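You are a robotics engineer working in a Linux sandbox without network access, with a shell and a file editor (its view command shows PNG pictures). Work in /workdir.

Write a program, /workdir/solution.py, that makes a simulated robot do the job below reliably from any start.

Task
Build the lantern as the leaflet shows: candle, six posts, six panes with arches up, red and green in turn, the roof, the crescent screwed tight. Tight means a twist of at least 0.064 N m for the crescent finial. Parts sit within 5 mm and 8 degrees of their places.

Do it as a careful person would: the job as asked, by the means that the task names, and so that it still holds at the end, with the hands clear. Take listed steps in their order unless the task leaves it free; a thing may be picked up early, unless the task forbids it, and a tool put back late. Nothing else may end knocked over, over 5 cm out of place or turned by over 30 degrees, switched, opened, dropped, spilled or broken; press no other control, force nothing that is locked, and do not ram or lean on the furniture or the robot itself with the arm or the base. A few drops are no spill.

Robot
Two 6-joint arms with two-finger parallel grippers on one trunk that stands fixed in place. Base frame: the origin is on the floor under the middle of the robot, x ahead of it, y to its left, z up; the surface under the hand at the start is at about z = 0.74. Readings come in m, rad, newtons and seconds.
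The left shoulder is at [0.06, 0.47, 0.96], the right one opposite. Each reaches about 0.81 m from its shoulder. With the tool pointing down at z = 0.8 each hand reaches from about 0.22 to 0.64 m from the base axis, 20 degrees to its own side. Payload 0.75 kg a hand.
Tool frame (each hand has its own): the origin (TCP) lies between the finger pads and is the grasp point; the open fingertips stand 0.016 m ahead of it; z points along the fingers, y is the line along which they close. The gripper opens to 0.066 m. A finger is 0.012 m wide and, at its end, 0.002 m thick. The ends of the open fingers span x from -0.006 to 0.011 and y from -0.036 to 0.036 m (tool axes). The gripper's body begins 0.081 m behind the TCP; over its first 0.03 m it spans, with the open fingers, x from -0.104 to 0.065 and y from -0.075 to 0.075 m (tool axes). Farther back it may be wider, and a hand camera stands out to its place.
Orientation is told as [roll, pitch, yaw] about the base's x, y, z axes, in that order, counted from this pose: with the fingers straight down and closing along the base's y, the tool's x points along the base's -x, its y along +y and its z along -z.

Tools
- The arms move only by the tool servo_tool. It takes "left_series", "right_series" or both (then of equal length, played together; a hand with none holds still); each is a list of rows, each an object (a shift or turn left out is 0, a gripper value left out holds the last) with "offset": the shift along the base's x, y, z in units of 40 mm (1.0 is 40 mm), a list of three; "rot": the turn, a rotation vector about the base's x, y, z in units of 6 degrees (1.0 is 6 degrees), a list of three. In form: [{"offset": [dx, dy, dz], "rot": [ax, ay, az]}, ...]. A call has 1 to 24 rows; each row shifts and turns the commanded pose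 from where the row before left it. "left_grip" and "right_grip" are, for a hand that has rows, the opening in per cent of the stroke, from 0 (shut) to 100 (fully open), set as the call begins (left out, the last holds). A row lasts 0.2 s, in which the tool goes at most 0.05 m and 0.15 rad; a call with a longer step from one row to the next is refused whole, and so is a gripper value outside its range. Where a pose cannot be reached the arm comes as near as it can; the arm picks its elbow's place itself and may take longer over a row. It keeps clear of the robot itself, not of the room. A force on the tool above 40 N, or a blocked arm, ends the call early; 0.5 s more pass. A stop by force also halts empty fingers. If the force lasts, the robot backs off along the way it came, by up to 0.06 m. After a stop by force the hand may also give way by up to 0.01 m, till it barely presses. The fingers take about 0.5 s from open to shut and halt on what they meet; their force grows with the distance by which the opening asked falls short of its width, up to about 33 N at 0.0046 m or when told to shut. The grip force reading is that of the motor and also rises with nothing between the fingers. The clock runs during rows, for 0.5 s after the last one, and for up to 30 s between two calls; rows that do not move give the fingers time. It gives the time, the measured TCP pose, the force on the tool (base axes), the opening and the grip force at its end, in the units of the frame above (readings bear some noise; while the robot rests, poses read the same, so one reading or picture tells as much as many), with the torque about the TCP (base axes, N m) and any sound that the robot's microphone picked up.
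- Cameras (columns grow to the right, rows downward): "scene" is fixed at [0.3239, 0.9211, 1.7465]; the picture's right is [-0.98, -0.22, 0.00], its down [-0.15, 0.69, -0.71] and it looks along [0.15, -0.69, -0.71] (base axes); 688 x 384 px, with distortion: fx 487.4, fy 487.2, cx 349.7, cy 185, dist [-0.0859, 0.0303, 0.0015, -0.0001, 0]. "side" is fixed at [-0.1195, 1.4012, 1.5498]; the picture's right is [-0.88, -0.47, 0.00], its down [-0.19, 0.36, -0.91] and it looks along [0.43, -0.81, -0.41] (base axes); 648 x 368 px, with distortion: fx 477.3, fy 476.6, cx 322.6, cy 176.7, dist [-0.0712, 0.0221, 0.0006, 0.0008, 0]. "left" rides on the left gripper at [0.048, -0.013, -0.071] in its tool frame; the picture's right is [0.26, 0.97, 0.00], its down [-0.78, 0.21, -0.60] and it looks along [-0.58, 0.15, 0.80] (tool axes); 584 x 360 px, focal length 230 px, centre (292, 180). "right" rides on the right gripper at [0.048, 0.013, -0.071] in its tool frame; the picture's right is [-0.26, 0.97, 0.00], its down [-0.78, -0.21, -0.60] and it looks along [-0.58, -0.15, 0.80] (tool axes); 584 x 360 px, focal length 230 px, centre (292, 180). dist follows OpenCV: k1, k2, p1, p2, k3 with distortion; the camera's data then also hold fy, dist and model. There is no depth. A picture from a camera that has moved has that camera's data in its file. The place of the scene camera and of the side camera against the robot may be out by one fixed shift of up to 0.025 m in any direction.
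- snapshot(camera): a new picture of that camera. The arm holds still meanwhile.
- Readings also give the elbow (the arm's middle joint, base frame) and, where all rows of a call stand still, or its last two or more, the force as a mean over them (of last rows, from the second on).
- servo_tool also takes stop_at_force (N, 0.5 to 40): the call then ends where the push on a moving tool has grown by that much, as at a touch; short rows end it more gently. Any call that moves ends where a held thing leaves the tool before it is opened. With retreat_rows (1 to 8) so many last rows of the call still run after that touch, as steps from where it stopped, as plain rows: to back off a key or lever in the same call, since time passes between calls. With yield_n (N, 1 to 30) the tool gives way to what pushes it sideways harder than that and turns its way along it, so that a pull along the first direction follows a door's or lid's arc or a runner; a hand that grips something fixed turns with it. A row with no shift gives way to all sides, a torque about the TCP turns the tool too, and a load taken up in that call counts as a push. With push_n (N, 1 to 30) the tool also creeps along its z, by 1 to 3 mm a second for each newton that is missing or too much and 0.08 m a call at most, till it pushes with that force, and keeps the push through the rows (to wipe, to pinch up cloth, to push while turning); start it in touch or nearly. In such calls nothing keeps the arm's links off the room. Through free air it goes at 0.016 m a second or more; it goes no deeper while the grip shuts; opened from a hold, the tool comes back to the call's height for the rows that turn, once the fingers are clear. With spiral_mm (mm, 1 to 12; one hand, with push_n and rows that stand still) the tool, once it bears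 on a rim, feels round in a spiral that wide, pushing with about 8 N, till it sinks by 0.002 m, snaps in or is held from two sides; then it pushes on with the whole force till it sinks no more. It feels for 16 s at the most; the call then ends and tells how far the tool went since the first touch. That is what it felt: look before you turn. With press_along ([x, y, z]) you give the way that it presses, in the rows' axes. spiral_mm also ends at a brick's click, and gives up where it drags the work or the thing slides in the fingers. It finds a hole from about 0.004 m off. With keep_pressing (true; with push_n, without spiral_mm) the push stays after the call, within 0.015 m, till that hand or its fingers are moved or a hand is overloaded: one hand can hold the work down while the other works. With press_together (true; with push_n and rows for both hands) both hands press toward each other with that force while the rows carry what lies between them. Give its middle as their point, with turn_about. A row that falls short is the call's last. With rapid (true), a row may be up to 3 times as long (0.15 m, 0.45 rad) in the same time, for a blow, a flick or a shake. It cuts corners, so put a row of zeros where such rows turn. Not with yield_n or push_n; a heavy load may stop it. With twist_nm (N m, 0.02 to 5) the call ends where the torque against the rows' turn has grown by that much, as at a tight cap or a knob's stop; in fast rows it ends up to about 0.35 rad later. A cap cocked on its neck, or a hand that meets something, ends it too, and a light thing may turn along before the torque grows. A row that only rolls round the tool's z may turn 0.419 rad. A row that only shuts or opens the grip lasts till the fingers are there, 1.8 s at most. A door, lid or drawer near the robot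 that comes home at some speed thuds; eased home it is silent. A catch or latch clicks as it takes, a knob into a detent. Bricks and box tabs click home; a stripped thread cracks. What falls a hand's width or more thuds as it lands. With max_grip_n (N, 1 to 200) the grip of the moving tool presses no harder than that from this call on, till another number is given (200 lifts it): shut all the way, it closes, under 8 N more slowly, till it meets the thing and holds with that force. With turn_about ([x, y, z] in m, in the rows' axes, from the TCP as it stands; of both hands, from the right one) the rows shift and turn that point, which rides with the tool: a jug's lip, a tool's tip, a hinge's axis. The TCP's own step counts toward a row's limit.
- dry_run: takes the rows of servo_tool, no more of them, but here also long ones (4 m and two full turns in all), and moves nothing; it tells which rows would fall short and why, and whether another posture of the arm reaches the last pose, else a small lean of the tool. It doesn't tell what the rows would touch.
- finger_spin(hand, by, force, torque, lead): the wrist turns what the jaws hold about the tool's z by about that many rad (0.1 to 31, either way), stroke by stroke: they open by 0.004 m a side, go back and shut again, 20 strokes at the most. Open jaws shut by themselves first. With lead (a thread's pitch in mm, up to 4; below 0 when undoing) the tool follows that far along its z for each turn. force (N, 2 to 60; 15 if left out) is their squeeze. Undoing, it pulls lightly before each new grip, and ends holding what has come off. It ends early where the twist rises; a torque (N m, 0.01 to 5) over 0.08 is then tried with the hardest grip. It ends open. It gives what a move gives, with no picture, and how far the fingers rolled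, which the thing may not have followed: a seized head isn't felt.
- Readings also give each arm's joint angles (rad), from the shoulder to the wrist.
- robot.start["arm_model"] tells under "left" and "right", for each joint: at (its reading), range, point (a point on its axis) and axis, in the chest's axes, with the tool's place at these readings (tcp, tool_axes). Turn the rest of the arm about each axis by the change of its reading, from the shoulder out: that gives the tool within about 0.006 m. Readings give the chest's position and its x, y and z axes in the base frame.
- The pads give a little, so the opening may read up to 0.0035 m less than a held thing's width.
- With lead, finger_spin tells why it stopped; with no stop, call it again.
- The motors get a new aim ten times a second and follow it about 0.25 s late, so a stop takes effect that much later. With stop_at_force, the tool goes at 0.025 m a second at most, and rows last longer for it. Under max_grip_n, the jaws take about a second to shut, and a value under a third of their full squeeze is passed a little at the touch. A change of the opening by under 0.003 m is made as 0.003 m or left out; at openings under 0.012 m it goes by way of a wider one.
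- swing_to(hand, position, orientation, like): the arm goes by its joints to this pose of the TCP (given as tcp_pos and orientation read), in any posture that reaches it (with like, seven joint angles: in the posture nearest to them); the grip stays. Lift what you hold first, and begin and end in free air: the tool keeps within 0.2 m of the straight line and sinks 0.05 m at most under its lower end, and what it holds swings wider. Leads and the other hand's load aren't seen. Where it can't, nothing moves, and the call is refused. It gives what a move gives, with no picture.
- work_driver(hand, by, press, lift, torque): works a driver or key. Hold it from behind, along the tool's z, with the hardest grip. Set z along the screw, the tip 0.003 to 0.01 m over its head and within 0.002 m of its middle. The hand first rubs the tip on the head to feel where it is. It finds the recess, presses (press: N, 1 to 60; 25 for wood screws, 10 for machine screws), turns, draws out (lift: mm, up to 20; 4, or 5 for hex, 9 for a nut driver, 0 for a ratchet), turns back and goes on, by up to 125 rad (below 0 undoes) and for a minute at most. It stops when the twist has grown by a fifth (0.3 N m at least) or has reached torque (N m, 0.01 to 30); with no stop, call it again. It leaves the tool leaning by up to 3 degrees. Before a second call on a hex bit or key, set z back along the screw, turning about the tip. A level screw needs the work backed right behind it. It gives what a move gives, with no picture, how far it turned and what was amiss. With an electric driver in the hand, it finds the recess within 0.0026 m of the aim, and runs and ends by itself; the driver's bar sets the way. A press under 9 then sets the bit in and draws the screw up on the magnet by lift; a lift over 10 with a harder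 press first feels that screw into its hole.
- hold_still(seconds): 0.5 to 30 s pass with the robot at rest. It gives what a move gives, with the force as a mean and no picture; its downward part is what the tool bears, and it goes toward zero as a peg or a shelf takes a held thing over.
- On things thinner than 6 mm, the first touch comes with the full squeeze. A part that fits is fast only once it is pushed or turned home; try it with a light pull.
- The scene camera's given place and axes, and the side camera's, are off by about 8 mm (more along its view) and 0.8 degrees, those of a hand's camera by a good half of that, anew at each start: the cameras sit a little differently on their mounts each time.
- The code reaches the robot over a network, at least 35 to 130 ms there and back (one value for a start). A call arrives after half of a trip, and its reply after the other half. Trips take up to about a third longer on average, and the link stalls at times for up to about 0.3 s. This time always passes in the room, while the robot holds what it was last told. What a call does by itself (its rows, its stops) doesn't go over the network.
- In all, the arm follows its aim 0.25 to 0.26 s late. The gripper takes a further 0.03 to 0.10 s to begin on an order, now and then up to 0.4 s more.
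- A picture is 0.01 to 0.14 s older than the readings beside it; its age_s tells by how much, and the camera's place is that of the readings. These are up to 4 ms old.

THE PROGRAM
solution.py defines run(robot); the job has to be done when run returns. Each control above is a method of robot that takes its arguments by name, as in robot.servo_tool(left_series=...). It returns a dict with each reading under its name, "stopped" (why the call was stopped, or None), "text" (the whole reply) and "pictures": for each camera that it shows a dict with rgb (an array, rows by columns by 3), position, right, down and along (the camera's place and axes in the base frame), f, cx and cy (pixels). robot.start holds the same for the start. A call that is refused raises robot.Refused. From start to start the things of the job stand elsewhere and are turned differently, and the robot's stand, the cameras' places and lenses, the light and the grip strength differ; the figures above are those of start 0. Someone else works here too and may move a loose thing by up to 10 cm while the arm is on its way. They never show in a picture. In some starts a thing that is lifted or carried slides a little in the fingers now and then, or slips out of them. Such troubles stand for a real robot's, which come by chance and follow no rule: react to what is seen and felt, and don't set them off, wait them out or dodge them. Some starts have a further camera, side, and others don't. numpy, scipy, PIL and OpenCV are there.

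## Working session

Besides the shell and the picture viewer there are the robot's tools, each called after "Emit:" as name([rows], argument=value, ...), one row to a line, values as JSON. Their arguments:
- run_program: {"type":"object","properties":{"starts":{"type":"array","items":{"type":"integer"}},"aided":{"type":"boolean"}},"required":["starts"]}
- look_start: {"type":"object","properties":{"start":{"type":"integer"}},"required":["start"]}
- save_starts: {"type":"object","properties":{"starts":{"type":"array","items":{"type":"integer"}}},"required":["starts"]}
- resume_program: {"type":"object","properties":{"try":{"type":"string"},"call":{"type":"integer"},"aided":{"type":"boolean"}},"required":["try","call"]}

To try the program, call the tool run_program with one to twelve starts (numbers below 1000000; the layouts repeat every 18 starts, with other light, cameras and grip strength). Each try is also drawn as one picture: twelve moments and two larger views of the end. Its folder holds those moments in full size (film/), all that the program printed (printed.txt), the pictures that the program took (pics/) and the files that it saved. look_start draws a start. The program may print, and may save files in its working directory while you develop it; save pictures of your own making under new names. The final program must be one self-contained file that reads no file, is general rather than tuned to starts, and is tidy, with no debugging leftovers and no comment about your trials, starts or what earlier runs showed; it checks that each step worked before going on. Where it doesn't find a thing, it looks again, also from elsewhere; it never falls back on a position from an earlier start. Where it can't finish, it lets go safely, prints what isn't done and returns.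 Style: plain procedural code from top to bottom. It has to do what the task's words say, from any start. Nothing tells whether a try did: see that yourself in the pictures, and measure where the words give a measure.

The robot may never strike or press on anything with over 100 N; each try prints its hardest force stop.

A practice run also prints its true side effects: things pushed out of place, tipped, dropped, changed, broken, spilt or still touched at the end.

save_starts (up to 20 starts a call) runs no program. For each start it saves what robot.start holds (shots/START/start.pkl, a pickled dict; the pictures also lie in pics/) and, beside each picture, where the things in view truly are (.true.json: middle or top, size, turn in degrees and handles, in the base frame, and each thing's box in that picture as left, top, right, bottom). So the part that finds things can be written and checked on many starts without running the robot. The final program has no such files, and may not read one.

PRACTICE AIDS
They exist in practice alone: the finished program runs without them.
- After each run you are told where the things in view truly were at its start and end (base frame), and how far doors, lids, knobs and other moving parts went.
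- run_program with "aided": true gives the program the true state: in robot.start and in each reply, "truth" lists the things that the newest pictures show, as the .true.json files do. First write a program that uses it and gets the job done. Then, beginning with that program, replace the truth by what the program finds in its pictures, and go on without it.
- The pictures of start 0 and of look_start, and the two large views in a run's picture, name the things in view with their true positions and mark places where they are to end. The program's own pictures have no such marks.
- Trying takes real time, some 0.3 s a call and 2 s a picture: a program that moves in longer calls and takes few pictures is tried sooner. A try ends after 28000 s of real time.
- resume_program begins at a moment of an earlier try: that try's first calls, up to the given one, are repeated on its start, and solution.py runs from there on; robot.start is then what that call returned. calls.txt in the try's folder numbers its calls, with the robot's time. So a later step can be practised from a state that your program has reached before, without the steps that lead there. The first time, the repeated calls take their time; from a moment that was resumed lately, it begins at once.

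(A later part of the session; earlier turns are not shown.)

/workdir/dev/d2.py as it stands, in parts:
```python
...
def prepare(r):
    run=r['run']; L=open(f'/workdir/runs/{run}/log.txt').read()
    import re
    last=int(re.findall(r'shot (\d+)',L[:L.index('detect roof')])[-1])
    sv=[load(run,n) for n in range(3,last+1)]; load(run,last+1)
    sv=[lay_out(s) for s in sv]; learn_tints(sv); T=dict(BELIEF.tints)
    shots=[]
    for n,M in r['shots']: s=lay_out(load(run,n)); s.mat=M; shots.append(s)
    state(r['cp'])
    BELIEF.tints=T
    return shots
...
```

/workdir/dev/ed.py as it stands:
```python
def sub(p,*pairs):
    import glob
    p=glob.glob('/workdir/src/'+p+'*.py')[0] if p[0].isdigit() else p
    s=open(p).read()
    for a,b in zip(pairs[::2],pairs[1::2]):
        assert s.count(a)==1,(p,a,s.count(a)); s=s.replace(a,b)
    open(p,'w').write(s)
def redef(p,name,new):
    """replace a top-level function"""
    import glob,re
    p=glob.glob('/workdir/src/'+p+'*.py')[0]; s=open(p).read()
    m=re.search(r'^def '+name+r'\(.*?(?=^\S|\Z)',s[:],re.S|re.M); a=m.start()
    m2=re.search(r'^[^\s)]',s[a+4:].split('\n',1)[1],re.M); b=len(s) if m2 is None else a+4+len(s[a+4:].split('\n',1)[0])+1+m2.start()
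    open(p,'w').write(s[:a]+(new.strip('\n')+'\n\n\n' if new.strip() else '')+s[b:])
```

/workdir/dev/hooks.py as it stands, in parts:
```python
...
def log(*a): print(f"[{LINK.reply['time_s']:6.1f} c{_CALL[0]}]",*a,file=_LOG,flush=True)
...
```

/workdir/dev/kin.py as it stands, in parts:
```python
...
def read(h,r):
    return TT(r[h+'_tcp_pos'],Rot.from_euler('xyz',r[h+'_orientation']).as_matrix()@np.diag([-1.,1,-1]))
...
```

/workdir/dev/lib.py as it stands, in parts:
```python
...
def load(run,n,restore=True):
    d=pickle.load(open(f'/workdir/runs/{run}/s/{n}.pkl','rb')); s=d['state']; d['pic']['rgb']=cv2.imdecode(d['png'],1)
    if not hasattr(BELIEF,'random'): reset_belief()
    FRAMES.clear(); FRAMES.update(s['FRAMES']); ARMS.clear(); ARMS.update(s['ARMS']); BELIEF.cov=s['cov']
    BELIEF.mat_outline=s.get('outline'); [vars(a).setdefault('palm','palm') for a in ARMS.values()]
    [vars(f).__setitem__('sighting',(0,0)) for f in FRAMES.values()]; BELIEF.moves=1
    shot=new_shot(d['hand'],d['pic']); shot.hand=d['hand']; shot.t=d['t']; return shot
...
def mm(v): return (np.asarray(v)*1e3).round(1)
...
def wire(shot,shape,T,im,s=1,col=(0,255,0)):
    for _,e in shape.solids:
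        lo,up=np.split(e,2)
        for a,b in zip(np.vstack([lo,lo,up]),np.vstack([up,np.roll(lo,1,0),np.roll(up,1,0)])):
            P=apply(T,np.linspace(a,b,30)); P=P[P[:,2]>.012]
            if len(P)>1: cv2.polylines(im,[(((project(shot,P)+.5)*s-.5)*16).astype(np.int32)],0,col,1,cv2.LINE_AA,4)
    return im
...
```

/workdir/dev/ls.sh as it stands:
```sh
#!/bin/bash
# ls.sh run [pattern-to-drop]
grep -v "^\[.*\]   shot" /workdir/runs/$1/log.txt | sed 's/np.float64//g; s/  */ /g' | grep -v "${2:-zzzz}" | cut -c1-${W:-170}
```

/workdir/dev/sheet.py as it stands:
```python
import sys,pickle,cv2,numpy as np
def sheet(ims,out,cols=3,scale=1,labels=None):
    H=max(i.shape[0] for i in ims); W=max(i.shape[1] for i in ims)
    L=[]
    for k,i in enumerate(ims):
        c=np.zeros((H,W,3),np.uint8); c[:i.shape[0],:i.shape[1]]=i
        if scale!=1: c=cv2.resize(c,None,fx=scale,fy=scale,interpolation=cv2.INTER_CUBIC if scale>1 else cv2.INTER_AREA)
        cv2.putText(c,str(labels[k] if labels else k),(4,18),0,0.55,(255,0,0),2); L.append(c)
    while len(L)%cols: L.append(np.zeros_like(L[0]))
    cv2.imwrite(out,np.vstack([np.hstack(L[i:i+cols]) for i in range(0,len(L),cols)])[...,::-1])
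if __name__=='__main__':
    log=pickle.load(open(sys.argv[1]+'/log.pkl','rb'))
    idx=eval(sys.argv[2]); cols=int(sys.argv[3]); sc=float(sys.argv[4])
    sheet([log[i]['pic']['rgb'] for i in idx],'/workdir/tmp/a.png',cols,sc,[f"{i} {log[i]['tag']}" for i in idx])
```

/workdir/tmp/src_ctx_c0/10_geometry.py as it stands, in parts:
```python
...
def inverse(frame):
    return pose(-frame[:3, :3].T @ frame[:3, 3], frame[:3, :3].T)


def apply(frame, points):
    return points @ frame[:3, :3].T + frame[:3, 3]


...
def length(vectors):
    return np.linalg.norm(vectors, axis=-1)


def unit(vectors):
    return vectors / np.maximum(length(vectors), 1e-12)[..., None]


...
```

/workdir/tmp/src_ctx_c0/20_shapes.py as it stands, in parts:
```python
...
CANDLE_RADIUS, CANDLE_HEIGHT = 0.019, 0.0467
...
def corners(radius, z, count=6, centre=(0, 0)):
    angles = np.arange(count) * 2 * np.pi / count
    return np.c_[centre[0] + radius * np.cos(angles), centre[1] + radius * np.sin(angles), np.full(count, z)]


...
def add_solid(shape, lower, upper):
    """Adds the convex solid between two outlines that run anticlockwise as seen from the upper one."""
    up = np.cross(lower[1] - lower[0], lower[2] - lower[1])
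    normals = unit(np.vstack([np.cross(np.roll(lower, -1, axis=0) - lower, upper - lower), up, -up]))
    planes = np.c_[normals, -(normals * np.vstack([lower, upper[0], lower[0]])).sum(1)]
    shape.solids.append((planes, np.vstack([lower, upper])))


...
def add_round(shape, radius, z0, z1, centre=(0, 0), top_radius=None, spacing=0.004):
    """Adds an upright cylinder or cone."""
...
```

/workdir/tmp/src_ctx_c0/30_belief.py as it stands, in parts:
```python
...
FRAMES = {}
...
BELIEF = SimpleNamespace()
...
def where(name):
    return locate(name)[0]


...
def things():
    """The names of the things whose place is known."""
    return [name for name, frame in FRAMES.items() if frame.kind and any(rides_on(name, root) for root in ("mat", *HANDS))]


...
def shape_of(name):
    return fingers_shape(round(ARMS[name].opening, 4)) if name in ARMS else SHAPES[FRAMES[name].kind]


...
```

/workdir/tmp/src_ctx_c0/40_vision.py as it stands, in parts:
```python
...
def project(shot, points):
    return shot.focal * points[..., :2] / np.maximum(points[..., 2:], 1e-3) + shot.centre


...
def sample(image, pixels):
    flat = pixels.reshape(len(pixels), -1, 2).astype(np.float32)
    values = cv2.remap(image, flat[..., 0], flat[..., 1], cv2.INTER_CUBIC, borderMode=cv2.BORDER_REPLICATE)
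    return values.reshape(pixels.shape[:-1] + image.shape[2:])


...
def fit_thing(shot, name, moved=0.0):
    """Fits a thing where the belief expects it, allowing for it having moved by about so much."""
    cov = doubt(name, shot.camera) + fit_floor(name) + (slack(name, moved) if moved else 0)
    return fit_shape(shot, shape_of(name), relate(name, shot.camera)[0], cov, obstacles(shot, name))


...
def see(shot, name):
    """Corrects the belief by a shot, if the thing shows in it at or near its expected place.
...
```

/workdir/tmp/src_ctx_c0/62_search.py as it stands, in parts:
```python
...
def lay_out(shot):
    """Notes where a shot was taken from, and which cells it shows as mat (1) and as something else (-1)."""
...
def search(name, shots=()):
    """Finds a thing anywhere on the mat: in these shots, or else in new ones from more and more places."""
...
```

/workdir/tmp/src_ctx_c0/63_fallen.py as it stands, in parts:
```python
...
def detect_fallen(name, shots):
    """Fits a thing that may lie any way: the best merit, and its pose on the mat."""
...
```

```bash
cd /workdir; for s in 229 230 231 232 233 234 235 236; do echo "== $s"; dev/ls.sh 042_start$s "zzz" | grep -E "DROP|TROUBLE|LOST|found|TRUE|STOPPED|not seen" | cut -c1-130 | awk '{k=$0; sub(/^\[[^]]*\]/,"",k); if(k!=p) print; p=k}' | head -24; done
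```

```text
== 229
[ 380.8 c298] DROP post 5 left [-58.48 150.22 57.39] [-0. 0. 1.]
[ 383.5 c300] TROUBLE install let go for practice
[ 385.4 c302] LOST post 5
[ 424.1 c318] found post 5 [464.25 144.15 755.94] [-0.92 0.4 0. ]
[ 424.1 c318] TRUE post 5 [462. 145. 758.] 90
[ 867.0 c658] DROP pane 0 right [-117.63 -140.15 52.97] [0. 0.02 1. ]
[ 869.3 c660] TROUBLE install let go for practice
[ 872.2 c663] LOST pane 0
[ 907.3 c677] found pane 0 [ 363.62 -134.56 774.6 ] [0.89 0.25 0.39]
[ 907.3 c677] TRUE pane 0 [ 363. -133. 776.] 68
[1064.7 c784] DROP crescent right [ -77.21 -118.81 141.32] [ 0.39 0.88 -0.27]
[1067.0 c786] TROUBLE start_thread let go for practice
[1072.8 c791] LOST crescent
[1112.1 c807] found crescent [385.19 -95.73 760.69] [ 0.29 0.93 -0.21]
[1112.1 c807] TRUE crescent [384. -95. 762.] 103
== 230
[ 138.6 c83] STOPPED servo_tool stopped in row 6 (left hand): the held thing left the tool; the commanded pose is now the measured
[ 142.4 c84] TROUBLE move_base stopped in row 6 (left hand): the held thing left the tool; the commanded pose is now the measured 
[ 144.2 c86] LOST crescent
[ 181.9 c103] found crescent [380.76 -2.36 783.09] [-0.02 -0. 1. ]
[ 181.9 c103] TRUE crescent [373. -5. 779.] 0
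[ 350.2 c203] DROP post 3 left [-34.53 50.85 105.65] [-0. 0. 1.]
[ 353.4 c205] TROUBLE install let go for practice
[ 355.4 c207] LOST post 3
[ 397.5 c225] found post 3 [413.89 50.72 824.96] [ 0.01 -0.01 -1. ]
[ 397.5 c225] TRUE post 3 [407. 49. 821.] 0
[1004.5 c726] DROP pane 4 right [13.53 42.85 51.83] [0. 0. 1.]
[1006.7 c728] TROUBLE install let go for practice
[1009.6 c731] LOST pane 4
[1054.5 c748] found pane 4 [463. 43.62 810.98] [-0.01 -0. 1. ]
[1054.5 c748] TRUE pane 4 [455. 41. 808.] 0
[1320.6 c939] DROP roof left [100.19 244.15 103.5 ] [-0. -0. 1.]
[1323.5 c941] TROUBLE install let go for practice
[1325.4 c943] LOST roof
[1356.5 c957] found roof [551.24 243.08 800.29] [-0.01 -0. 1. ]
[1356.5 c957] TRUE roof [544. 240. 796.] 0
== 231
[ 307.8 c226] DROP post 4 left [-83.22 139.11 58.93] [ 0. -0.01 1. ]
[ 311.5 c228] TROUBLE install let go for practice
[ 313.4 c230] LOST post 4
[ 358.6 c247] found post 4 [442.34 137.67 755.24] [-0.93 0.38 0.01]
[ 358.6 c247] TRUE post 4 [442. 141. 758.] 90
[ 884.9 c656] DROP pane 0 right [-136.49 -172.47 141.5 ] [0.01 0.01 1. ]
[ 887.1 c658] TROUBLE install let go for practice
[ 890.0 c661] LOST pane 0
[1061.5 c714] TRUE pane 0 [409. 5. 820.] 3
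[1256.1 c768] TROUBLE install the green pane is nowhere to be seen
[1407.0 c811] found pane 0 [661.07 490.21 819.17] [-0.19 -0.88 0.43]
[1407.0 c811] TRUE pane 0 [375. 104. 820.] 0
[1563.2 c859] found pane 0 [ 396.04 -387.29 755.25] [-0.46 0.85 0.24]
[1563.2 c859] TRUE pane 0 [409. 5. 820.] 3
[1927.5 c969] TROUBLE install the green pane is nowhere to be seen
[2106.9 c1019] TRUE pane 0 [409. 5. 820.] 3
[2279.1 c1069] found pane 0 [562.99 191.01 751.37] [ 0.99 0.11 -0.14]
[2279.1 c1069] TRUE pane 0 [375. 104. 820.] 0
[2482.0 c1126] found pane 0 [342.31 96.65 809.61] [ 0.05 -0.01 -1. ]
[2482.0 c1126] TRUE pane 0 [375. 104. 820.] 0
[2523.1 c1132] not seen before the grip: pane 0
[2529.9 c1136] TROUBLE install the green pane is not where it was
[2731.6 c1203] TRUE pane 0 [375. 104. 820.] 0
[2731.6 c1203] TROUBLE install the green pane is nowhere to be seen
== 232
[ 84.7 c40] DROP candle right [ 21.04 -11.62 61.44] [0.02 0.02 1. ]
[ 87.0 c42] TROUBLE install let go for practice
[ 90.9 c45] LOST candle
[ 141.5 c61] found candle [473.92 -37.08 786.78] [ 0.88 0.02 -0.47]
[ 141.5 c61] TRUE candle [459. -33. 796.] 60
[ 351.3 c240] STOPPED servo_tool stopped in row 4 (right hand): the force on the tool passed its limit at 40 N (the readings are f
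[ 353.7 c241] TROUBLE install stopped in row 4 (right hand): the force on the tool passed its limit at 40 N (the readings are from
[ 360.9 c248] TROUBLE install the hands cannot meet on the candle
[ 375.1 c256] TROUBLE install no free path for the right arm
[ 416.2 c274] TROUBLE put_away no free path for the right arm
[ 429.6 c282] TROUBLE put_away the hands cannot meet on the candle
== 233
[ 162.0 c108] STOPPED servo_tool stopped in row 3 (left hand): the held thing left the tool; the commanded pose is now the measure
[ 164.1 c109] TROUBLE move_base stopped in row 3 (left hand): the held thing left the tool; the commanded pose is now the measured
[ 252.5 c165] DROP post 3 left [ 12.1 206.94 64.57] [0. 0. 1.]
[ 254.9 c167] TROUBLE install let go for practice
[ 256.8 c169] LOST post 3
[ 289.6 c184] found post 3 [464.35 206.98 817.27] [-0. -0. 1.]
[ 289.6 c184] TRUE post 3 [463. 199. 817.] 0
[ 797.5 c574] DROP pane 4 right [ -1.16 -53.89 132.55] [0.01 0.05 1. ]
[ 799.8 c576] TROUBLE install let go for practice
[ 802.6 c579] LOST pane 4
[ 840.1 c595] found pane 4 [ 410.72 -105.21 759.02] [-0.73 -0.69 0. ]
[ 840.1 c595] TRUE pane 4 [ 405. -112. 758.] 90
[1271.4 c954] found roof [621.95 262.96 796.63] [-0. 0. 1.]
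[1271.4 c954] TRUE roof [621. 253. 796.] 0
[1342.3 c1000] DROP crescent right [ -54.95 -101.34 104.36] [-0.06 0.98 0.17]
[1344.6 c1002] TROUBLE start_thread let go for practice
[1350.0 c1007] LOST crescent
[1386.4 c1021] found crescent [ 377.89 -113.54 780.68] [0. 0.02 1. ]
[1386.4 c1021] TRUE crescent [ 371. -120. 779.] 0
[1410.1 c1028] TROUBLE start_thread no grip on the crescent is within reach
== 234
[ 309.7 c239] DROP post 2 left [-44.84 195.71 61.12] [-0. 0. 1.]
[ 311.9 c241] TROUBLE install let go for practice
[ 313.8 c243] LOST post 2
[ 350.4 c259] found post 2 [404.78 190.19 808.34] [-0. -0. 1.]
[ 350.4 c259] TRUE post 2 [402. 189. 809.] 0
[ 624.6 c466] DROP pane 5 right [ 88.82 -33.82 132.28] [-0.22 0.23 0.95]
[ 626.9 c468] TROUBLE install let go for practice
[ 632.3 c473] LOST pane 5
[ 681.6 c491] found pane 5 [470.6 -22.28 759.12] [-0.98 0.13 0.12]
[ 681.6 c491] TRUE pane 5 [468. -24. 760.] 84
[ 704.3 c496] TROUBLE install no grip on the red pane is within reach
== 235
[ 260.7 c183] DROP post 4 left [ 11.1 138.84 49.37] [ 0.01 -0. 1. ]
[ 263.0 c185] TROUBLE install let go for practice
[ 264.9 c187] LOST post 4
[ 309.1 c204] found post 4 [462.81 136.96 820.17] [-0. 0.01 1. ]
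[ 309.1 c204] TRUE post 4 [462. 140. 821.] 0
[ 452.7 c317] DROP pane 3 left [ -2.36 113.95 187.98] [ 0.01 -0.02 1. ]
[ 455.0 c319] TROUBLE install let go for practice
[ 456.9 c321] LOST pane 3
[ 498.7 c338] found pane 3 [359. 174.4 776.39] [-0.66 0.67 -0.35]
[ 498.7 c338] TRUE pane 3 [358. 177. 777.] 110
[ 536.9 c353] TROUBLE install no free path for the left arm
[ 600.5 c383] TROUBLE put_away no free path for the left arm
== 236
[ 82.7 c40] DROP candle left [-11.91 163.58 86.73] [ 0.04 -0. 1. ]
[ 85.1 c42] TROUBLE install let go for practice
[ 88.4 c44] LOST candle
[ 127.0 c60] found candle [390.26 163.33 773.36] [-1. 0.01 -0. ]
[ 127.0 c60] TRUE candle [386. 162. 771.] 90
[ 438.2 c297] DROP post 5 left [-104.39 214.66 85.42] [-0.01 0. 1. ]
[ 440.4 c299] TROUBLE install let go for practice
[ 442.4 c301] LOST post 5
[ 483.3 c318] found post 5 [345.31 212.98 811.12] [-0. -0. 1.]
[ 483.3 c318] TRUE post 5 [340. 212. 809.] 0
[ 648.4 c443] DROP pane 2 right [-68.23 -66.53 184.55] [-0.27 0.18 0.95]
[ 650.7 c445] TROUBLE install let go for practice
[ 656.5 c450] LOST pane 2
[ 700.1 c466] found pane 2 [442.95 -9.86 761.49] [ 0.94 0.33 -0.08]
[ 700.1 c466] TRUE pane 2 [439. -11. 760.] 93
[ 723.2 c472] TROUBLE install no grip on the green pane is within reach
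```

```bash
cd /workdir; W=200 dev/ls.sh 042_start235 | sed -n '/found pane 3/,$p' | head -20; grep -n "" runs/042_start235/log.txt | sed -n '/found pane 3/,/TROUBLE/p' | grep shot | cut -d']' -f2 | tr '\n' ';'; echo; echo; W=200 dev/ls.sh 042_start232 | sed -n '/found candle/,$p' | grep -v "feel\|wiggle" | head -40; cat dev/show.py
```

```text
[ 498.7 c338] found pane 3 [359. 174.4 776.39] [-0.66 0.67 -0.35]
[ 498.7 c338] TRUE pane 3 [358. 177. 777.] 110
[ 520.7 c343] TRUTH pane 3 [0.401, 0.109] red r80 z777 t110
[ 520.7 c343] seat pane 3 [ 21.14 36.27 32.08 1742.56 1096.25 1010.03]
[ 520.7 c343] endings pane 3 {'left': [0.0, 0.02, 0.1], 'right': []}
[ 520.7 c344] pick pane 3 left lean 0.4 [ 0. -10. 82.] [-0.65 0.4 2.18 -0.76 0.38 -2.21]
[ 530.6 c349] at grip pane 3 [-0.37 0.27 0.37 -1.23 2.12 -0.4 ]
[ 532.0 c350] gripped 46.0 47.0
[ 533.6 c352] handover pane 3 [ 6.6 0. 14.57] [-0.64 0.33 1.37 -0.73 1.17 0.08] [ 1.28 0.46 1.28 -0.84 0.8 -0.97]
[ 536.9 c353] TROUBLE install no free path for the left arm
[ 545.5 c359] endings pane 3 {'left': [0.0, 0.02, 0.1], 'right': []}
[ 545.5 c359] handover pane 3 [ 6.6 0. 14.57] [-0.79 0.42 1.49 -0.97 1.08 -0.09] [ 1.25 0.2 1.65 -0.31 0.72 -1.24]
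[ 550.3 c360] TROUBLE install no free path for the left arm
[ 561.0 c366] endings pane 3 {'left': [0.0, 0.02, 0.1], 'right': []}
[ 561.0 c366] handover pane 3 [ 6.6 0. 14.57] [-0.77 0.4 1.3 -0.62 0.71 -0.56] [ 0.86 0.2 1.53 0.33 0.7 -2.58]
[ 566.0 c367] TROUBLE install no free path for the left arm
[ 576.2 c373] endings pane 3 {'left': [0.0, 0.02, 0.1], 'right': []}
[ 576.2 c373] handover pane 3 [ 6.6 0. 14.57] [-0.81 0.42 1.18 -0.65 1.14 -0.31] [ 1.22 0.11 1.69 -0.61 0.62 -1.15]
[ 581.0 c374] TROUBLE install no free path for the left arm
[ 590.9 c380] CHECKPOINT failed call 380
   shot 105 left pane 3 0.80/157/s1.0;   shot 106 left base 0.77/226/s1.1;   shot 107 left pane 3 0.73/147/s0.9;   shot 108 left pane 3 0.70/140/s0.6;   shot 109 left pane 3 0.78/130/s1.3;

[ 141.5 c61] found candle [473.92 -37.08 786.78] [ 0.88 0.02 -0.47]
[ 141.5 c61] TRUE candle [459. -33. 796.] 60
[ 155.9 c64] TRUTH candle [0.504, -0.021] can r47 z796 t60
[ 155.9 c64] seat candle [ -45.92 -37.89 41.78 -1004.51 1811.93 -3.73]
[ 155.9 c64] endings candle {'left': [0.57, 0.64, 0.7], 'right': [0.42, 0.45, 0.5]}
[ 155.9 c65] pick candle left lean 0.61 [ 1.69 -0.98 23.68] [-0.96 0.94 1.08 0.46 0.65 1.53]
[ 176.1 c73] at grip candle [ 1.15 0.6 -1.13 7.53 -1.29 -4.32]
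[ 177.4 c74] gripped 36.7 38.0
[ 179.0 c76] handover candle [-0.98 -1.69 40.32] [-0.6 0.45 1.6 -1.51 1.54 -0. ] [ 1.26 0.21 1.57 -0.59 0.55 -1.74]
[ 201.7 c87] at grip candle [-2.12 1.13 1.71 1.98 -7.03 5.17]
[ 203.1 c88] gripped 36.7 38.0
[ 209.5 c93] insert candle right [ 0.76 0.85 1.24 0.33 0.51 -0.63]
[ 226.0 c106] blurred
[ 226.0 c107] hover candle [ 1.52 0.74 20.09]
[ 260.8 c143] seen [ 1.97 2.49 20.13]
[ 270.4 c154] blurred
[ 270.4 c155] hover candle [-1.43 1.18 20.42]
[ 308.4 c195] seen [ 1.48 2.26 19.17]
[ 319.3 c206] hover candle [11.96 -6.02 31.19]
[ 351.3 c240] STOPPED servo_tool stopped in row 4 (right hand): the force on the tool passed its limit at 40 N (the readings are from after the stop); the commanded pose is now the measured one
[ 353.7 c241] TROUBLE install stopped in row 4 (right hand): the force on the tool passed its limit at 40 N (the readings are from after the stop); the commanded pose is now the measured one
[ 360.9 c248] endings candle {'left': [0.55, 0.64, 0.71], 'right': [0.42, 0.44, 0.49]}
[ 360.9 c248] TROUBLE install the hands cannot meet on the candle
[ 367.1 c255] endings candle {'left': [0.56, 0.63, 0.71], 'right': [0.42, 0.43, 0.48]}
[ 367.1 c255] handover candle [ 1.95 -0. 40.32] [ 0.73 0.5 1.29 1.09 1.45 -1.89] [-0.98 0.19 1.45 -0.36 0.86 1.23]
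[ 375.1 c256] TROUBLE install no free path for the right arm
[ 387.6 c264] endings candle {'left': [0.56, 0.63, 0.71], 'right': [0.43, 0.43, 0.49]}
[ 387.6 c264] handover candle [ 1.95 -0. 40.32] [ 0.74 0.24 1.59 0.99 1.15 -2.22] [-1.17 0.19 1.48 0.19 0.7 1.03]
[ 393.8 c265] TROUBLE install no free path for the right arm
[ 407.0 c273] CHECKPOINT failed call 273
[ 407.0 c273] endings candle {'left': [0.0, 0.02, 0.04], 'right': [0.02, 0.1, 0.12]}
[ 407.0 c273] handover candle [ 2.25 3.9 39.26] [ 0.94 0.44 1.26 0.49 0.6 -0.77] [-0.58 0.27 1.39 -0.78 1.21 -1.67]
[ 416.2 c274] TROUBLE put_away no free path for the right arm
[ 429.6 c282] endings candle {'left': [0.0, 0.02, 0.04], 'right': [0.02, 0.1, 0.12]}
[ 429.6 c282] TROUBLE put_away the hands cannot meet on the candle
[ 434.4 c288] endings candle {'left': [0.0, 0.02, 0.04], 'right': [0.02, 0.1, 0.12]}
[ 434.4 c288] TROUBLE put_away the hands cannot meet on the candle
[ 440.2 c294] endings candle {'left': [0.0, 0.02, 0.04], 'right': [0.02, 0.1, 0.12]}
[ 440.2 c294] TROUBLE put_away the hands cannot meet on the candle
[ 446.1 c300] endings candle {'left': [0.0, 0.02, 0.04], 'right': [0.02, 0.1, 0.12]}
"""show.py run n:name,name ... -> /tmp/s.png ; fits anew from the saved belief"""
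exec(open('/workdir/dev/lib.py').read())
run=sys.argv[1]; ims=[]; N=int(os.environ.get('N',420))
for a in sys.argv[2:]:
    n,_,names=a.partition(':'); shot=load(run,int(n)); raw=names.endswith('!'); names=names.rstrip('!')
    if not names: ims.append(square(shot.rgb,N)); continue
    fits=[fit_thing(shot,k) for k in names.split(',')]; print(n,[None if f is None else (round(f.quality,2),len(f.trust),round(f.surprise,1),(f.step*1e3).round(1)) for f in fits])
    u=np.vstack([f.edges.pixels for f in fits if f is not None]+[np.zeros((0,2))])
    if not len(u): ims.append(square(shot.rgb,N)); continue
    c=(u.min(0)+u.max(0))/2; r=(u.max(0)-u.min(0)).max()/2+12; box=np.r_[np.maximum(c-r,0),np.minimum(c+r,shot.size)]
    ims.append(drawfit(shot,[] if raw else fits,N,box))
k=max(1,1300//N); H=[max(i.shape[0] for i in ims[j:j+k]) for j in range(0,len(ims),k)]; out=np.zeros((sum(H),N*min(k,len(ims))+2,3),np.uint8)
for i,im in enumerate(ims): y=sum(H[:i//k]); out[y:y+im.shape[0],i%k*N:i%k*N+im.shape[1]]=im
cv2.imwrite('/tmp/s.png',out[...,::-1])
```

```bash
cd /workdir; sed -n '/found candle/,/STOPPED/p' runs/042_start232/log.txt | grep shot | cut -d']' -f2 | sed 's/  shot //' | tr '\n' ';'; echo; sed -n '/found candle/,/STOPPED/p' runs/042_start232/log.txt | grep -E "feel|wiggle|down" | head -14 | cut -c1-110
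```

```text
 23 right candle 0.68/66/s1.7; 24 right base 0.70/430/s1.2; 25 right candle 0.67/66/s0.5; 26 left candle 0.67/68/s3.5; 27 left candle 0.70/59/s0.8; 28 right candle X0.49/83/s2.2; 29 right candle X0.46/87/s1.8; 30 right candle 0.53/81/s1.6; 31 right candle 0.59/88/s0.8; 32 left candle 0.67/61/s1.6; 33 right base 0.68/213/s2.8; 33 right candle X0.51/87/s1.5; 34 left base 0.77/404/s1.5; 34 left candle 0.75/67/s1.4; 35 right base 0.66/198/s1.1; 35 right candle 0.55/89/s3.1; 36 left base 0.78/397/s1.3; 36 left candle 0.76/77/s1.8 MOVED; 37 left base 0.77/396/s1.5; 37 left candle 0.76/76/s1.4; 38 right base 0.63/208/s2.3; 38 right candle X0.36/81/s2.2 MOVED; 39 left base 0.78/384/s1.0; 39 left candle 0.71/78/s3.9 MOVED; 40 right base 0.52/230/s2.8; 40 right candle 0.55/47/s1.5; 41 left base 0.77/397/s0.8; 41 left candle 0.77/68/s1.9 MOVED; 42 left base 0.78/399/s0.5; 42 left candle 0.78/71/s0.6; 43 right base X0.51/161/s2.8; 43 right candle X0.27/47/s1.0; 44 left base 0.78/376/s1.2; 44 left candle X0.40/74/s1.1; 45 left base 0.78/375/s0.8; 45 left candle X0.41/70/s1.6; 46 left base 0.78/328/s0.9; 46 left candle X0.26/52/s3.2; 47 left base 0.78/328/s0.4; 47 left candle 0.63/80/s3.8; 48 right base 0.52/170/s1.2; 48 right candle 0.66/62/s1.2; 49 left base 0.78/390/s2.1; 49 left candle 0.63/79/s2.7;
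[ 230.1 c110]   feel 1 [ 0.2  -1.51 19.6 ] [ 0.31 -1.71 19.4 ]
[ 233.1 c113]   feel 2 [ 0.15 -1.85 19.36] [ 0.6  -1.33 19.21]
[ 236.0 c116]   feel 3 [ 0.62 -1.21 19.23] [ 0.81 -0.85 19.13]
[ 238.8 c119]   feel 4 [ 0.74 -0.37 19.21] [ 2.1   1.49 18.89]
[ 241.7 c122]   feel 5 [ 1.06 -0.02 18.73] [ 1.44  0.96 18.39]
[ 244.8 c125]   feel 5 [-0.04 -1.92 17.71] [ 0.8  -0.81 17.34]
[ 247.7 c128]   feel 6 [-0.06 -2.77 16.81] [ 1.05 -0.94 16.52]
[ 250.8 c131]   feel 7 [ 1.17  0.19 16.52] [ 3.    3.53 15.93]
[ 252.2 c132]   wiggle [ 4.71  6.03 15.1 ]
[ 253.1 c133]   wiggle [ 5.01  6.67 14.75]
[ 254.1 c134]   wiggle [ 5.01  6.85 14.11]
[ 255.0 c135]   wiggle [ 4.91  6.69 13.84]
[ 256.0 c136]   wiggle [ 5.24  7.23 13.21]
[ 257.0 c137]   wiggle [ 5.63  7.53 12.8 ]
```

```bash
cd /workdir; N=320 python3 dev/show.py 042_start232 23:candle 23:candle! 26:candle! 29:candle! 34:candle 34:candle! 36:candle 36:candle! >/dev/null; sed -n '/^def candle_shape/,/^def /p' src/20_shapes.py
```

```text
def candle_shape():
    shape = new_shape("wax")
    add_round(shape, CANDLE_RADIUS, 0, CANDLE_HEIGHT)
    add_circle(shape, CANDLE_RADIUS, 0, 32)
    add_circle(shape, 0.0185, CANDLE_HEIGHT, 32)
    add_circle(shape, 0.0148, CANDLE_HEIGHT, 24)
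    add_solid(shape, corners(0.004, CANDLE_HEIGHT), corners(0.0025, 0.066))
    return finish(shape)


def roof_shape():
```

View /tmp/s.png

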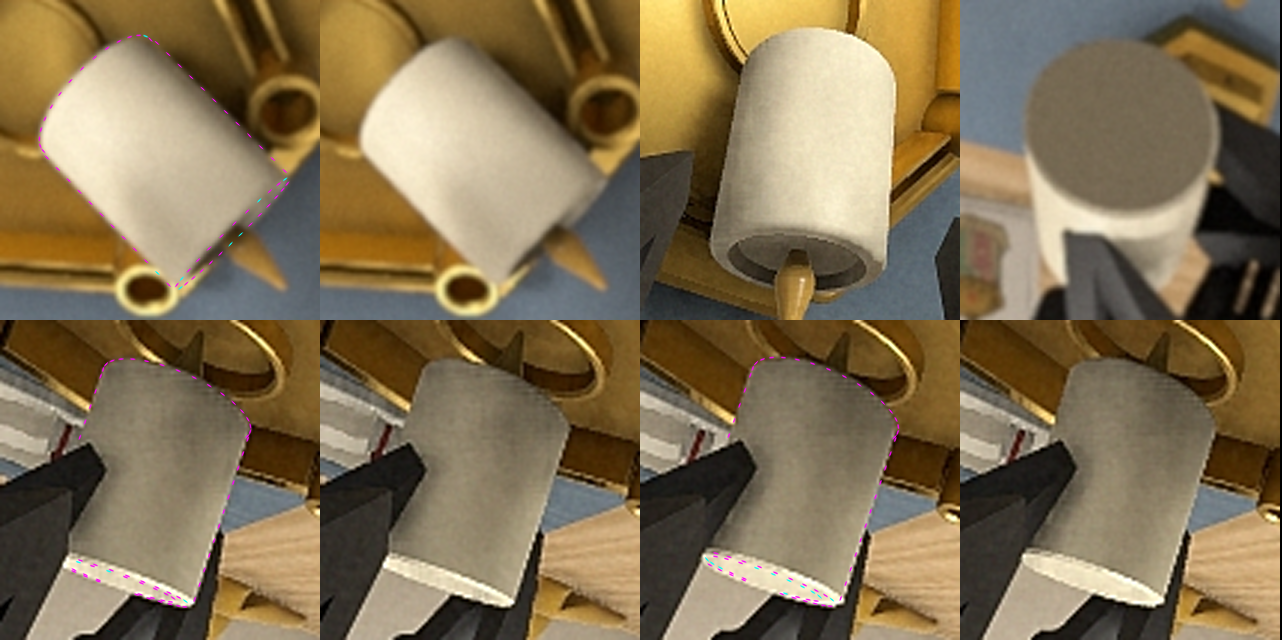

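```bash
cd /workdir; sed -n '20,97p' src/20_shapes.py; grep -h "candle 0\.[78]" runs/042_start229/log.txt | head -8; sed -n '/^def visible_edges/,/^def search_step/p' src/40_vision.py
```

```text
def new_shape(colour):
    return SimpleNamespace(colour=colour, edges=[], rounds=[], solids=[])


def corners(radius, z, count=6, centre=(0, 0)):
    angles = np.arange(count) * 2 * np.pi / count
    return np.c_[centre[0] + radius * np.cos(angles), centre[1] + radius * np.sin(angles), np.full(count, z)]


def rectangle(x0, x1, y0, y1, z):
    return np.array([[x0, y0, z], [x1, y0, z], [x1, y1, z], [x0, y1, z]])


def add_points(shape, points, along, contrast=(0, 0, 0), normal=Z):
    """Adds edge points; contrast is the change of colour toward their left, seen from the normal's side."""
    along = np.broadcast_to(along, points.shape)
    shape.edges.append(np.c_[points, along, np.cross(normal, along), np.broadcast_to(contrast, points.shape)])


def add_edge(shape, start, end, spacing=0.005, **look):
    count = max(1, round(length(end - start) / spacing))
    add_points(shape, start + np.outer((np.arange(count) + 0.5) / count, end - start), unit(end - start), **look)


def add_outline(shape, outline, spacing=0.005, **look):
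    for start, end in zip(outline, np.roll(outline, -1, axis=0)):
        add_edge(shape, start, end, spacing, **look)


def add_circle(shape, radius, z, count=20, centre=(0, 0), **look):
    add_points(shape, corners(radius, z, count, centre), np.cross(Z, corners(1, 0, count)), **look)


def add_solid(shape, lower, upper):
    """Adds the convex solid between two outlines that run anticlockwise as seen from the upper one."""
    up = np.cross(lower[1] - lower[0], lower[2] - lower[1])
    normals = unit(np.vstack([np.cross(np.roll(lower, -1, axis=0) - lower, upper - lower), up, -up]))
    planes = np.c_[normals, -(normals * np.vstack([lower, upper[0], lower[0]])).sum(1)]
    shape.solids.append((planes, np.vstack([lower, upper])))


def add_block(shape, lower, upper, spacing=0.005):
    """Adds a solid with all its edges."""
    add_solid(shape, lower, upper)
    add_outline(shape, lower, spacing)
    add_outline(shape, upper, spacing)
    for start, end in zip(lower, upper):
        add_edge(shape, start, end, spacing)


def add_round(shape, radius, z0, z1, centre=(0, 0), top_radius=None, spacing=0.004):
    """Adds an upright cylinder or cone."""
    top_radius = top_radius or radius
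    count = max(2, round((z1 - z0) / spacing))
    for part in (np.arange(count) + 0.5) / count:
        shape.rounds.append((*centre, z0 + part * (z1 - z0), radius + part * (top_radius - radius),
                             (top_radius - radius) / (z1 - z0)))
    add_solid(shape, corners(radius, z0, 12, centre), corners(top_radius, z1, 12, centre))


def finish(shape):
    """Packs a shape into arrays, with a cloud of surface points and a sphere round it all."""
    shape.edges = np.vstack(shape.edges or [np.zeros((0, 12))])
    shape.rounds = np.array(shape.rounds).reshape(-1, 5)
    most = max(len(planes) for planes, _ in shape.solids)
    shape.planes = np.array([np.resize(planes, (most, 4)) for planes, _ in shape.solids], np.float32)
    cloud = []
    for _, ends in shape.solids:
        lower, upper = np.split(ends, 2)
        for start, end in zip(np.vstack([lower, lower, upper]), np.vstack([upper, np.roll(lower, 1, 0), np.roll(upper, 1, 0)])):
            cloud.append(np.linspace(start, end, 1 + int(np.ceil(length(end - start) / 0.006))))
    cloud = np.vstack(cloud)
    shape.cloud = cloud[np.unique(np.round(cloud / 0.003), axis=0, return_index=True)[1]]
    shape.vertices = np.vstack([ends for _, ends in shape.solids])
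    shape.centre = (cloud.min(0) + cloud.max(0)) / 2
    shape.radius = length(cloud - shape.centre).max()
    return shape

[  50.5 c28] detect candle 0.73
[  66.6 c30]   shot 15 left candle 0.76/96/s1.7
[  88.2 c41]   shot 19 right candle 0.76/71/s1.2
[  90.3 c45]   shot 21 right candle 0.74/72/s1.3
[ 103.2 c60]   shot 23 right candle 0.75/53/s0.8
[ 107.2 c64]   shot 24 right candle 0.77/74/s1.0
[ 107.2 c65]   shot 25 left candle 0.71/74/s1.0
[1009.7 c742]   shot 221 left candle 0.77/77/s3.5
def visible_edges(shot, shape, seen, blockers):
    """The edge points in view with the shape at a pose in the camera's frame, and how each should look."""
    back = inverse(seen)
    eye = back[:3, 3]
    rows = edges_from(shape, eye)
    rays = unit(rows[:, :3] - eye)
    grazing = rows[:, 9:].any(1) & (np.abs((np.cross(rows[:, 3:6], rows[:, 6:9]) * rays).sum(1)) < 0.3)
    rows = rows[in_picture(shot, apply(seen, rows[:, :3])) & (length(np.cross(rows[:, 3:6], rays)) > 0.25) & ~grazing]
    rows = rows[~hidden(shape, rows[:, :3], eye, -0.00025)]
    rows = rows[unhidden(apply(seen, rows[:, :3]), blockers)]
    points, near = rows[:, :3], apply(seen, rows[:, :3])
    pixels = project(shot, near)
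    normals = unit(project(shot, apply(seen, points + 1e-4 * rows[:, 3:6])) - pixels)[:, ::-1] * (-1, 1)
    aside = np.c_[normals, 0 * normals[:, 0]] * near[:, 2:] * 1.2 / shot.focal
    ahead, behind = (hidden(shape, apply(back, 3 * (near + side * aside)), eye, 0) for side in (1, -1))
    inward = ahead.astype(int) - behind
    marked = rows[:, 9:].any(1)
    leftward = np.sign(((project(shot, apply(seen, points + 1e-4 * rows[:, 6:9])) - pixels) * normals).sum(1))
    contrast = np.where(marked[:, None], leftward[:, None] * rows[:, 9:], np.outer(inward, CONTRAST[shape.colour]))
    push = np.c_[normals, -(normals * near[:, :2]).sum(1) / near[:, 2]] * shot.focal / near[:, 2:] @ seen[:3, :3]
    return SimpleNamespace(points=points, pixels=pixels, normals=normals, inward=inward, marked=marked, contrast=contrast,
                           slopes=np.c_[push, np.cross(points, push)])


def sample(image, pixels):
    flat = pixels.reshape(len(pixels), -1, 2).astype(np.float32)
    values = cv2.remap(image, flat[..., 0], flat[..., 1], cv2.INTER_CUBIC, borderMode=cv2.BORDER_REPLICATE)
    return values.reshape(pixels.shape[:-1] + image.shape[2:])


def edge_peaks(shot, edges, reach):
    """For each edge point, the best colour steps within reach pixels across it: their offsets and worth."""
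    offsets = np.arange(-reach - 1, reach + 1.01, 0.5)
    across, along = edges.normals[:, None, None], edges.normals[:, None, None, ::-1] * (-1, 1)
    colours = sample(shot.image, edges.pixels[:, None, None] + offsets[:, None, None] * across
                     + np.array([[-1], [0], [1]]) * along).mean(2)
    steps = colours[:, 2:] - colours[:, :-2]
    agreement = (steps[:, 1:-1] @ edges.contrast[:, :, None])[..., 0]
    worth = np.where(edges.contrast.any(1)[:, None], np.clip(0.25 + 25 * agreement, 0.1, 1.5), 0.5)
    worth = np.where(edges.marked[:, None], np.where(agreement > 0, 1.0, 0.02), worth)
    before, here, after = (length(steps)[:, part] for part in (slice(-2), slice(1, -1), slice(2, None)))
    worth = np.where((here >= before) & (here > after) & (here > 0.02), worth * np.minimum(here / 0.15, 1), 0)
    places = offsets[2:-2] + 0.25 * np.clip((before - after) / np.minimum(before - 2 * here + after, -1e-9), -1, 1)
    best = np.argsort(-worth, axis=1)[:, :8]
    return np.take_along_axis(places, best, 1), np.take_along_axis(worth, best, 1)


def search_step(slopes, places, worth, cov, reach):
```

```bash
cd /workdir; cat > dev/f1.py <<'EOF'
"""the flame, unwrapped onto the plane through the candle's axis"""
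exec(open('/workdir/dev/lib.py').read())
ims=[]
for run,n in [('042_start229',15),('042_start229',19),('042_start229',24),('042_start230',15),('042_start231',15),('042_start233',15),('042_start234',15),('042_start235',15)]:
    shot=load(run,n); f=fit_thing(shot,'candle')
    if f is None: continue
    eye=inverse(f.seen)[:3,3]; side=unit(np.cross(Z,eye)); u,v=np.meshgrid(np.linspace(-.01,.01,160),np.linspace(.072,.037,280))
    im=sample(shot.rgb,project(shot,apply(f.seen,u[...,None]*side+v[...,None]*Z)))
    for z in range(40,72,5): cv2.putText(im,str(z),(0,int((72-z)*8)+4),0,.35,(255,0,0)); im[int((72-z)*8),20:30]=(255,0,0)
    for x in (-4,0,4): im[:10,80+8*x]=(255,0,0)
    print(np.degrees(np.arcsin(unit(eye-Z*.055)[2])),length(eye)); ims.append(im)
cv2.imwrite('/tmp/s.png',np.hstack(ims)[...,::-1])
EOF
python3 dev/f1.py
```

```text
60.45395190163881 0.20033414943911038
23.883637906263402 0.25438324835397247
28.772536680651744 0.2650280236476974
78.14744353918307 0.19092946434290156
45.774884451168674 0.17897564128151305
59.60464758721265 0.16789115169782068
56.34203990698795 0.18153059190216717
57.34419283635765 0.19024508050892106
```

View /tmp/s.png

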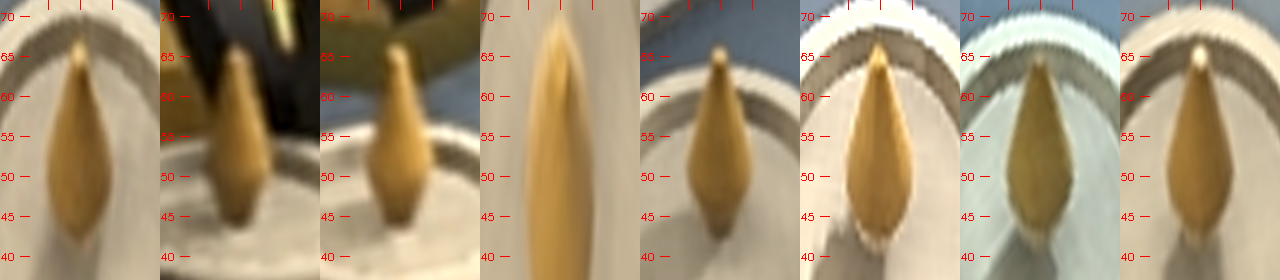

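```bash
cd /workdir; cat > /tmp/e.py <<'EOF'
exec(open('/workdir/dev/ed.py').read())
sub('20','''    add_solid(shape, corners(0.004, CANDLE_HEIGHT), corners(0.0025, 0.066))
''','''    add_round(shape, 0.004, 0.0525, 0.066, top_radius=0.0011, spacing=0.002)  # the flame
''')
EOF
python3 /tmp/e.py; cat > dev/d5.py <<'EOF'
"""d5.py run-glob [kind]: replays the searches of full runs"""
exec(open('/workdir/dev/lib.py').read())
import re
ims=[]; kind=sys.argv[2] if len(sys.argv)>2 else ''
for cp in sorted(glob.glob(f'/workdir/runs/{sys.argv[1]}*/cp_search*.pkl'),key=lambda p:(p.split('/')[-2],int(re.findall(r'\d+',p)[-1]))):
    run=cp.split('/')[-2]; n=int(re.findall(r'\d+',cp)[-1]); L=open(f'/workdir/runs/{run}/log.txt').read(); L=L[L.index(f'search{n} '):]
    name=re.search(r'fallen (.*?) \[',L)[1]; true=re.search(r'TRUE.*',L)
    if kind not in name: continue
    last=int(re.findall(r'shot (\d+)',L[:L.index('fallen')])[-1]); shots=[]
    for k in range(n+1,last+1):
        s=load(run,k); [see(s,x) for x in things() if FRAMES[x].parent=='mat' and shape_of(x).radius>.08]; shots.append(lay_out(s))
    BELIEF.tints=pickle.load(open(cp,'rb'))['tints']; N=[]; note=lambda *a:N.append(a); m,P=detect_fallen(name,shots); W=where('mat')@P; shape=shape_of(name); np.set_printoptions(precision=2)
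    print(run,n,round(m,2),mm(apply(W,shape.centre)),round(np.degrees(np.arccos(W[2,2]))),true and true[0],*N[-1][2:])
    ims.append(np.hstack([cv2.resize(cv2.getRectSubPix(wire(s,shape,s.mat@P,s.rgb.copy()),(130,130),tuple(map(float,project(s,apply(s.mat@P,shape.centre))))),(250,250)) for s in shots[:5]]+[np.zeros((250,250*(5-len(shots[:5])),3),np.uint8)]))
cv2.imwrite('/tmp/s.png',np.vstack(ims[:5])[...,::-1])
EOF
(python3 dev/d5.py 042 candle > /tmp/a.txt 2>&1 ; cp /tmp/s.png /tmp/s1.png; python3 dev/d2.py 040 4 8 13 19 27 > /tmp/b.txt 2>&1); cat /tmp/a.txt /tmp/b.txt; python3 -c "
import cv2,numpy as np
a=cv2.imread('/tmp/s1.png');b=cv2.imread('/tmp/s.png');c=np.vstack([a,b]);cv2.imwrite('/tmp/s.png',cv2.resize(c[:,:750],None,fx=.7,fy=.7,interpolation=cv2.INTER_AREA))"
```

```text
042_start232 17 0.69 [456.8 -37.5 796.4] 60 TRUE candle [459. -33. 796.] 60 [0.69 0.69 0.69 0.64] [0.5  0.5  0.49 0.56]
042_start236 17 0.68 [390.3 163.3 773.6] 90 TRUE candle [386. 162. 771.] 90 [0.68 0.69 0.68 0.59] [0.7  0.7  0.64 0.72]
4 candle 8.4s 0.69 (5, 2) [0.69] [0.69 0.69 0.69 0.57] [0.71 0.62 0.62 0.64]
8 candle 8.1s 0.72 (2, 1) [0.72] [0.72 0.72 0.73 0.62] [0.63 0.61 0.56 0.61]
13 candle 7.3s 0.67 (10, 0) [0.67] [0.67 0.67 0.67 0.68] [0.65 0.65 0.62 0.12]
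19 candle 7.0s 0.68 (5, 1) [0.68] [0.68 0.68 0.68 0.56] [0.7  0.65 0.64 0.63]
27 candle 7.0s 0.71 (6, 0) [0.71] [0.71 0.71 0.71 0.61] [0.67 0.65 0.58 0.62]
```

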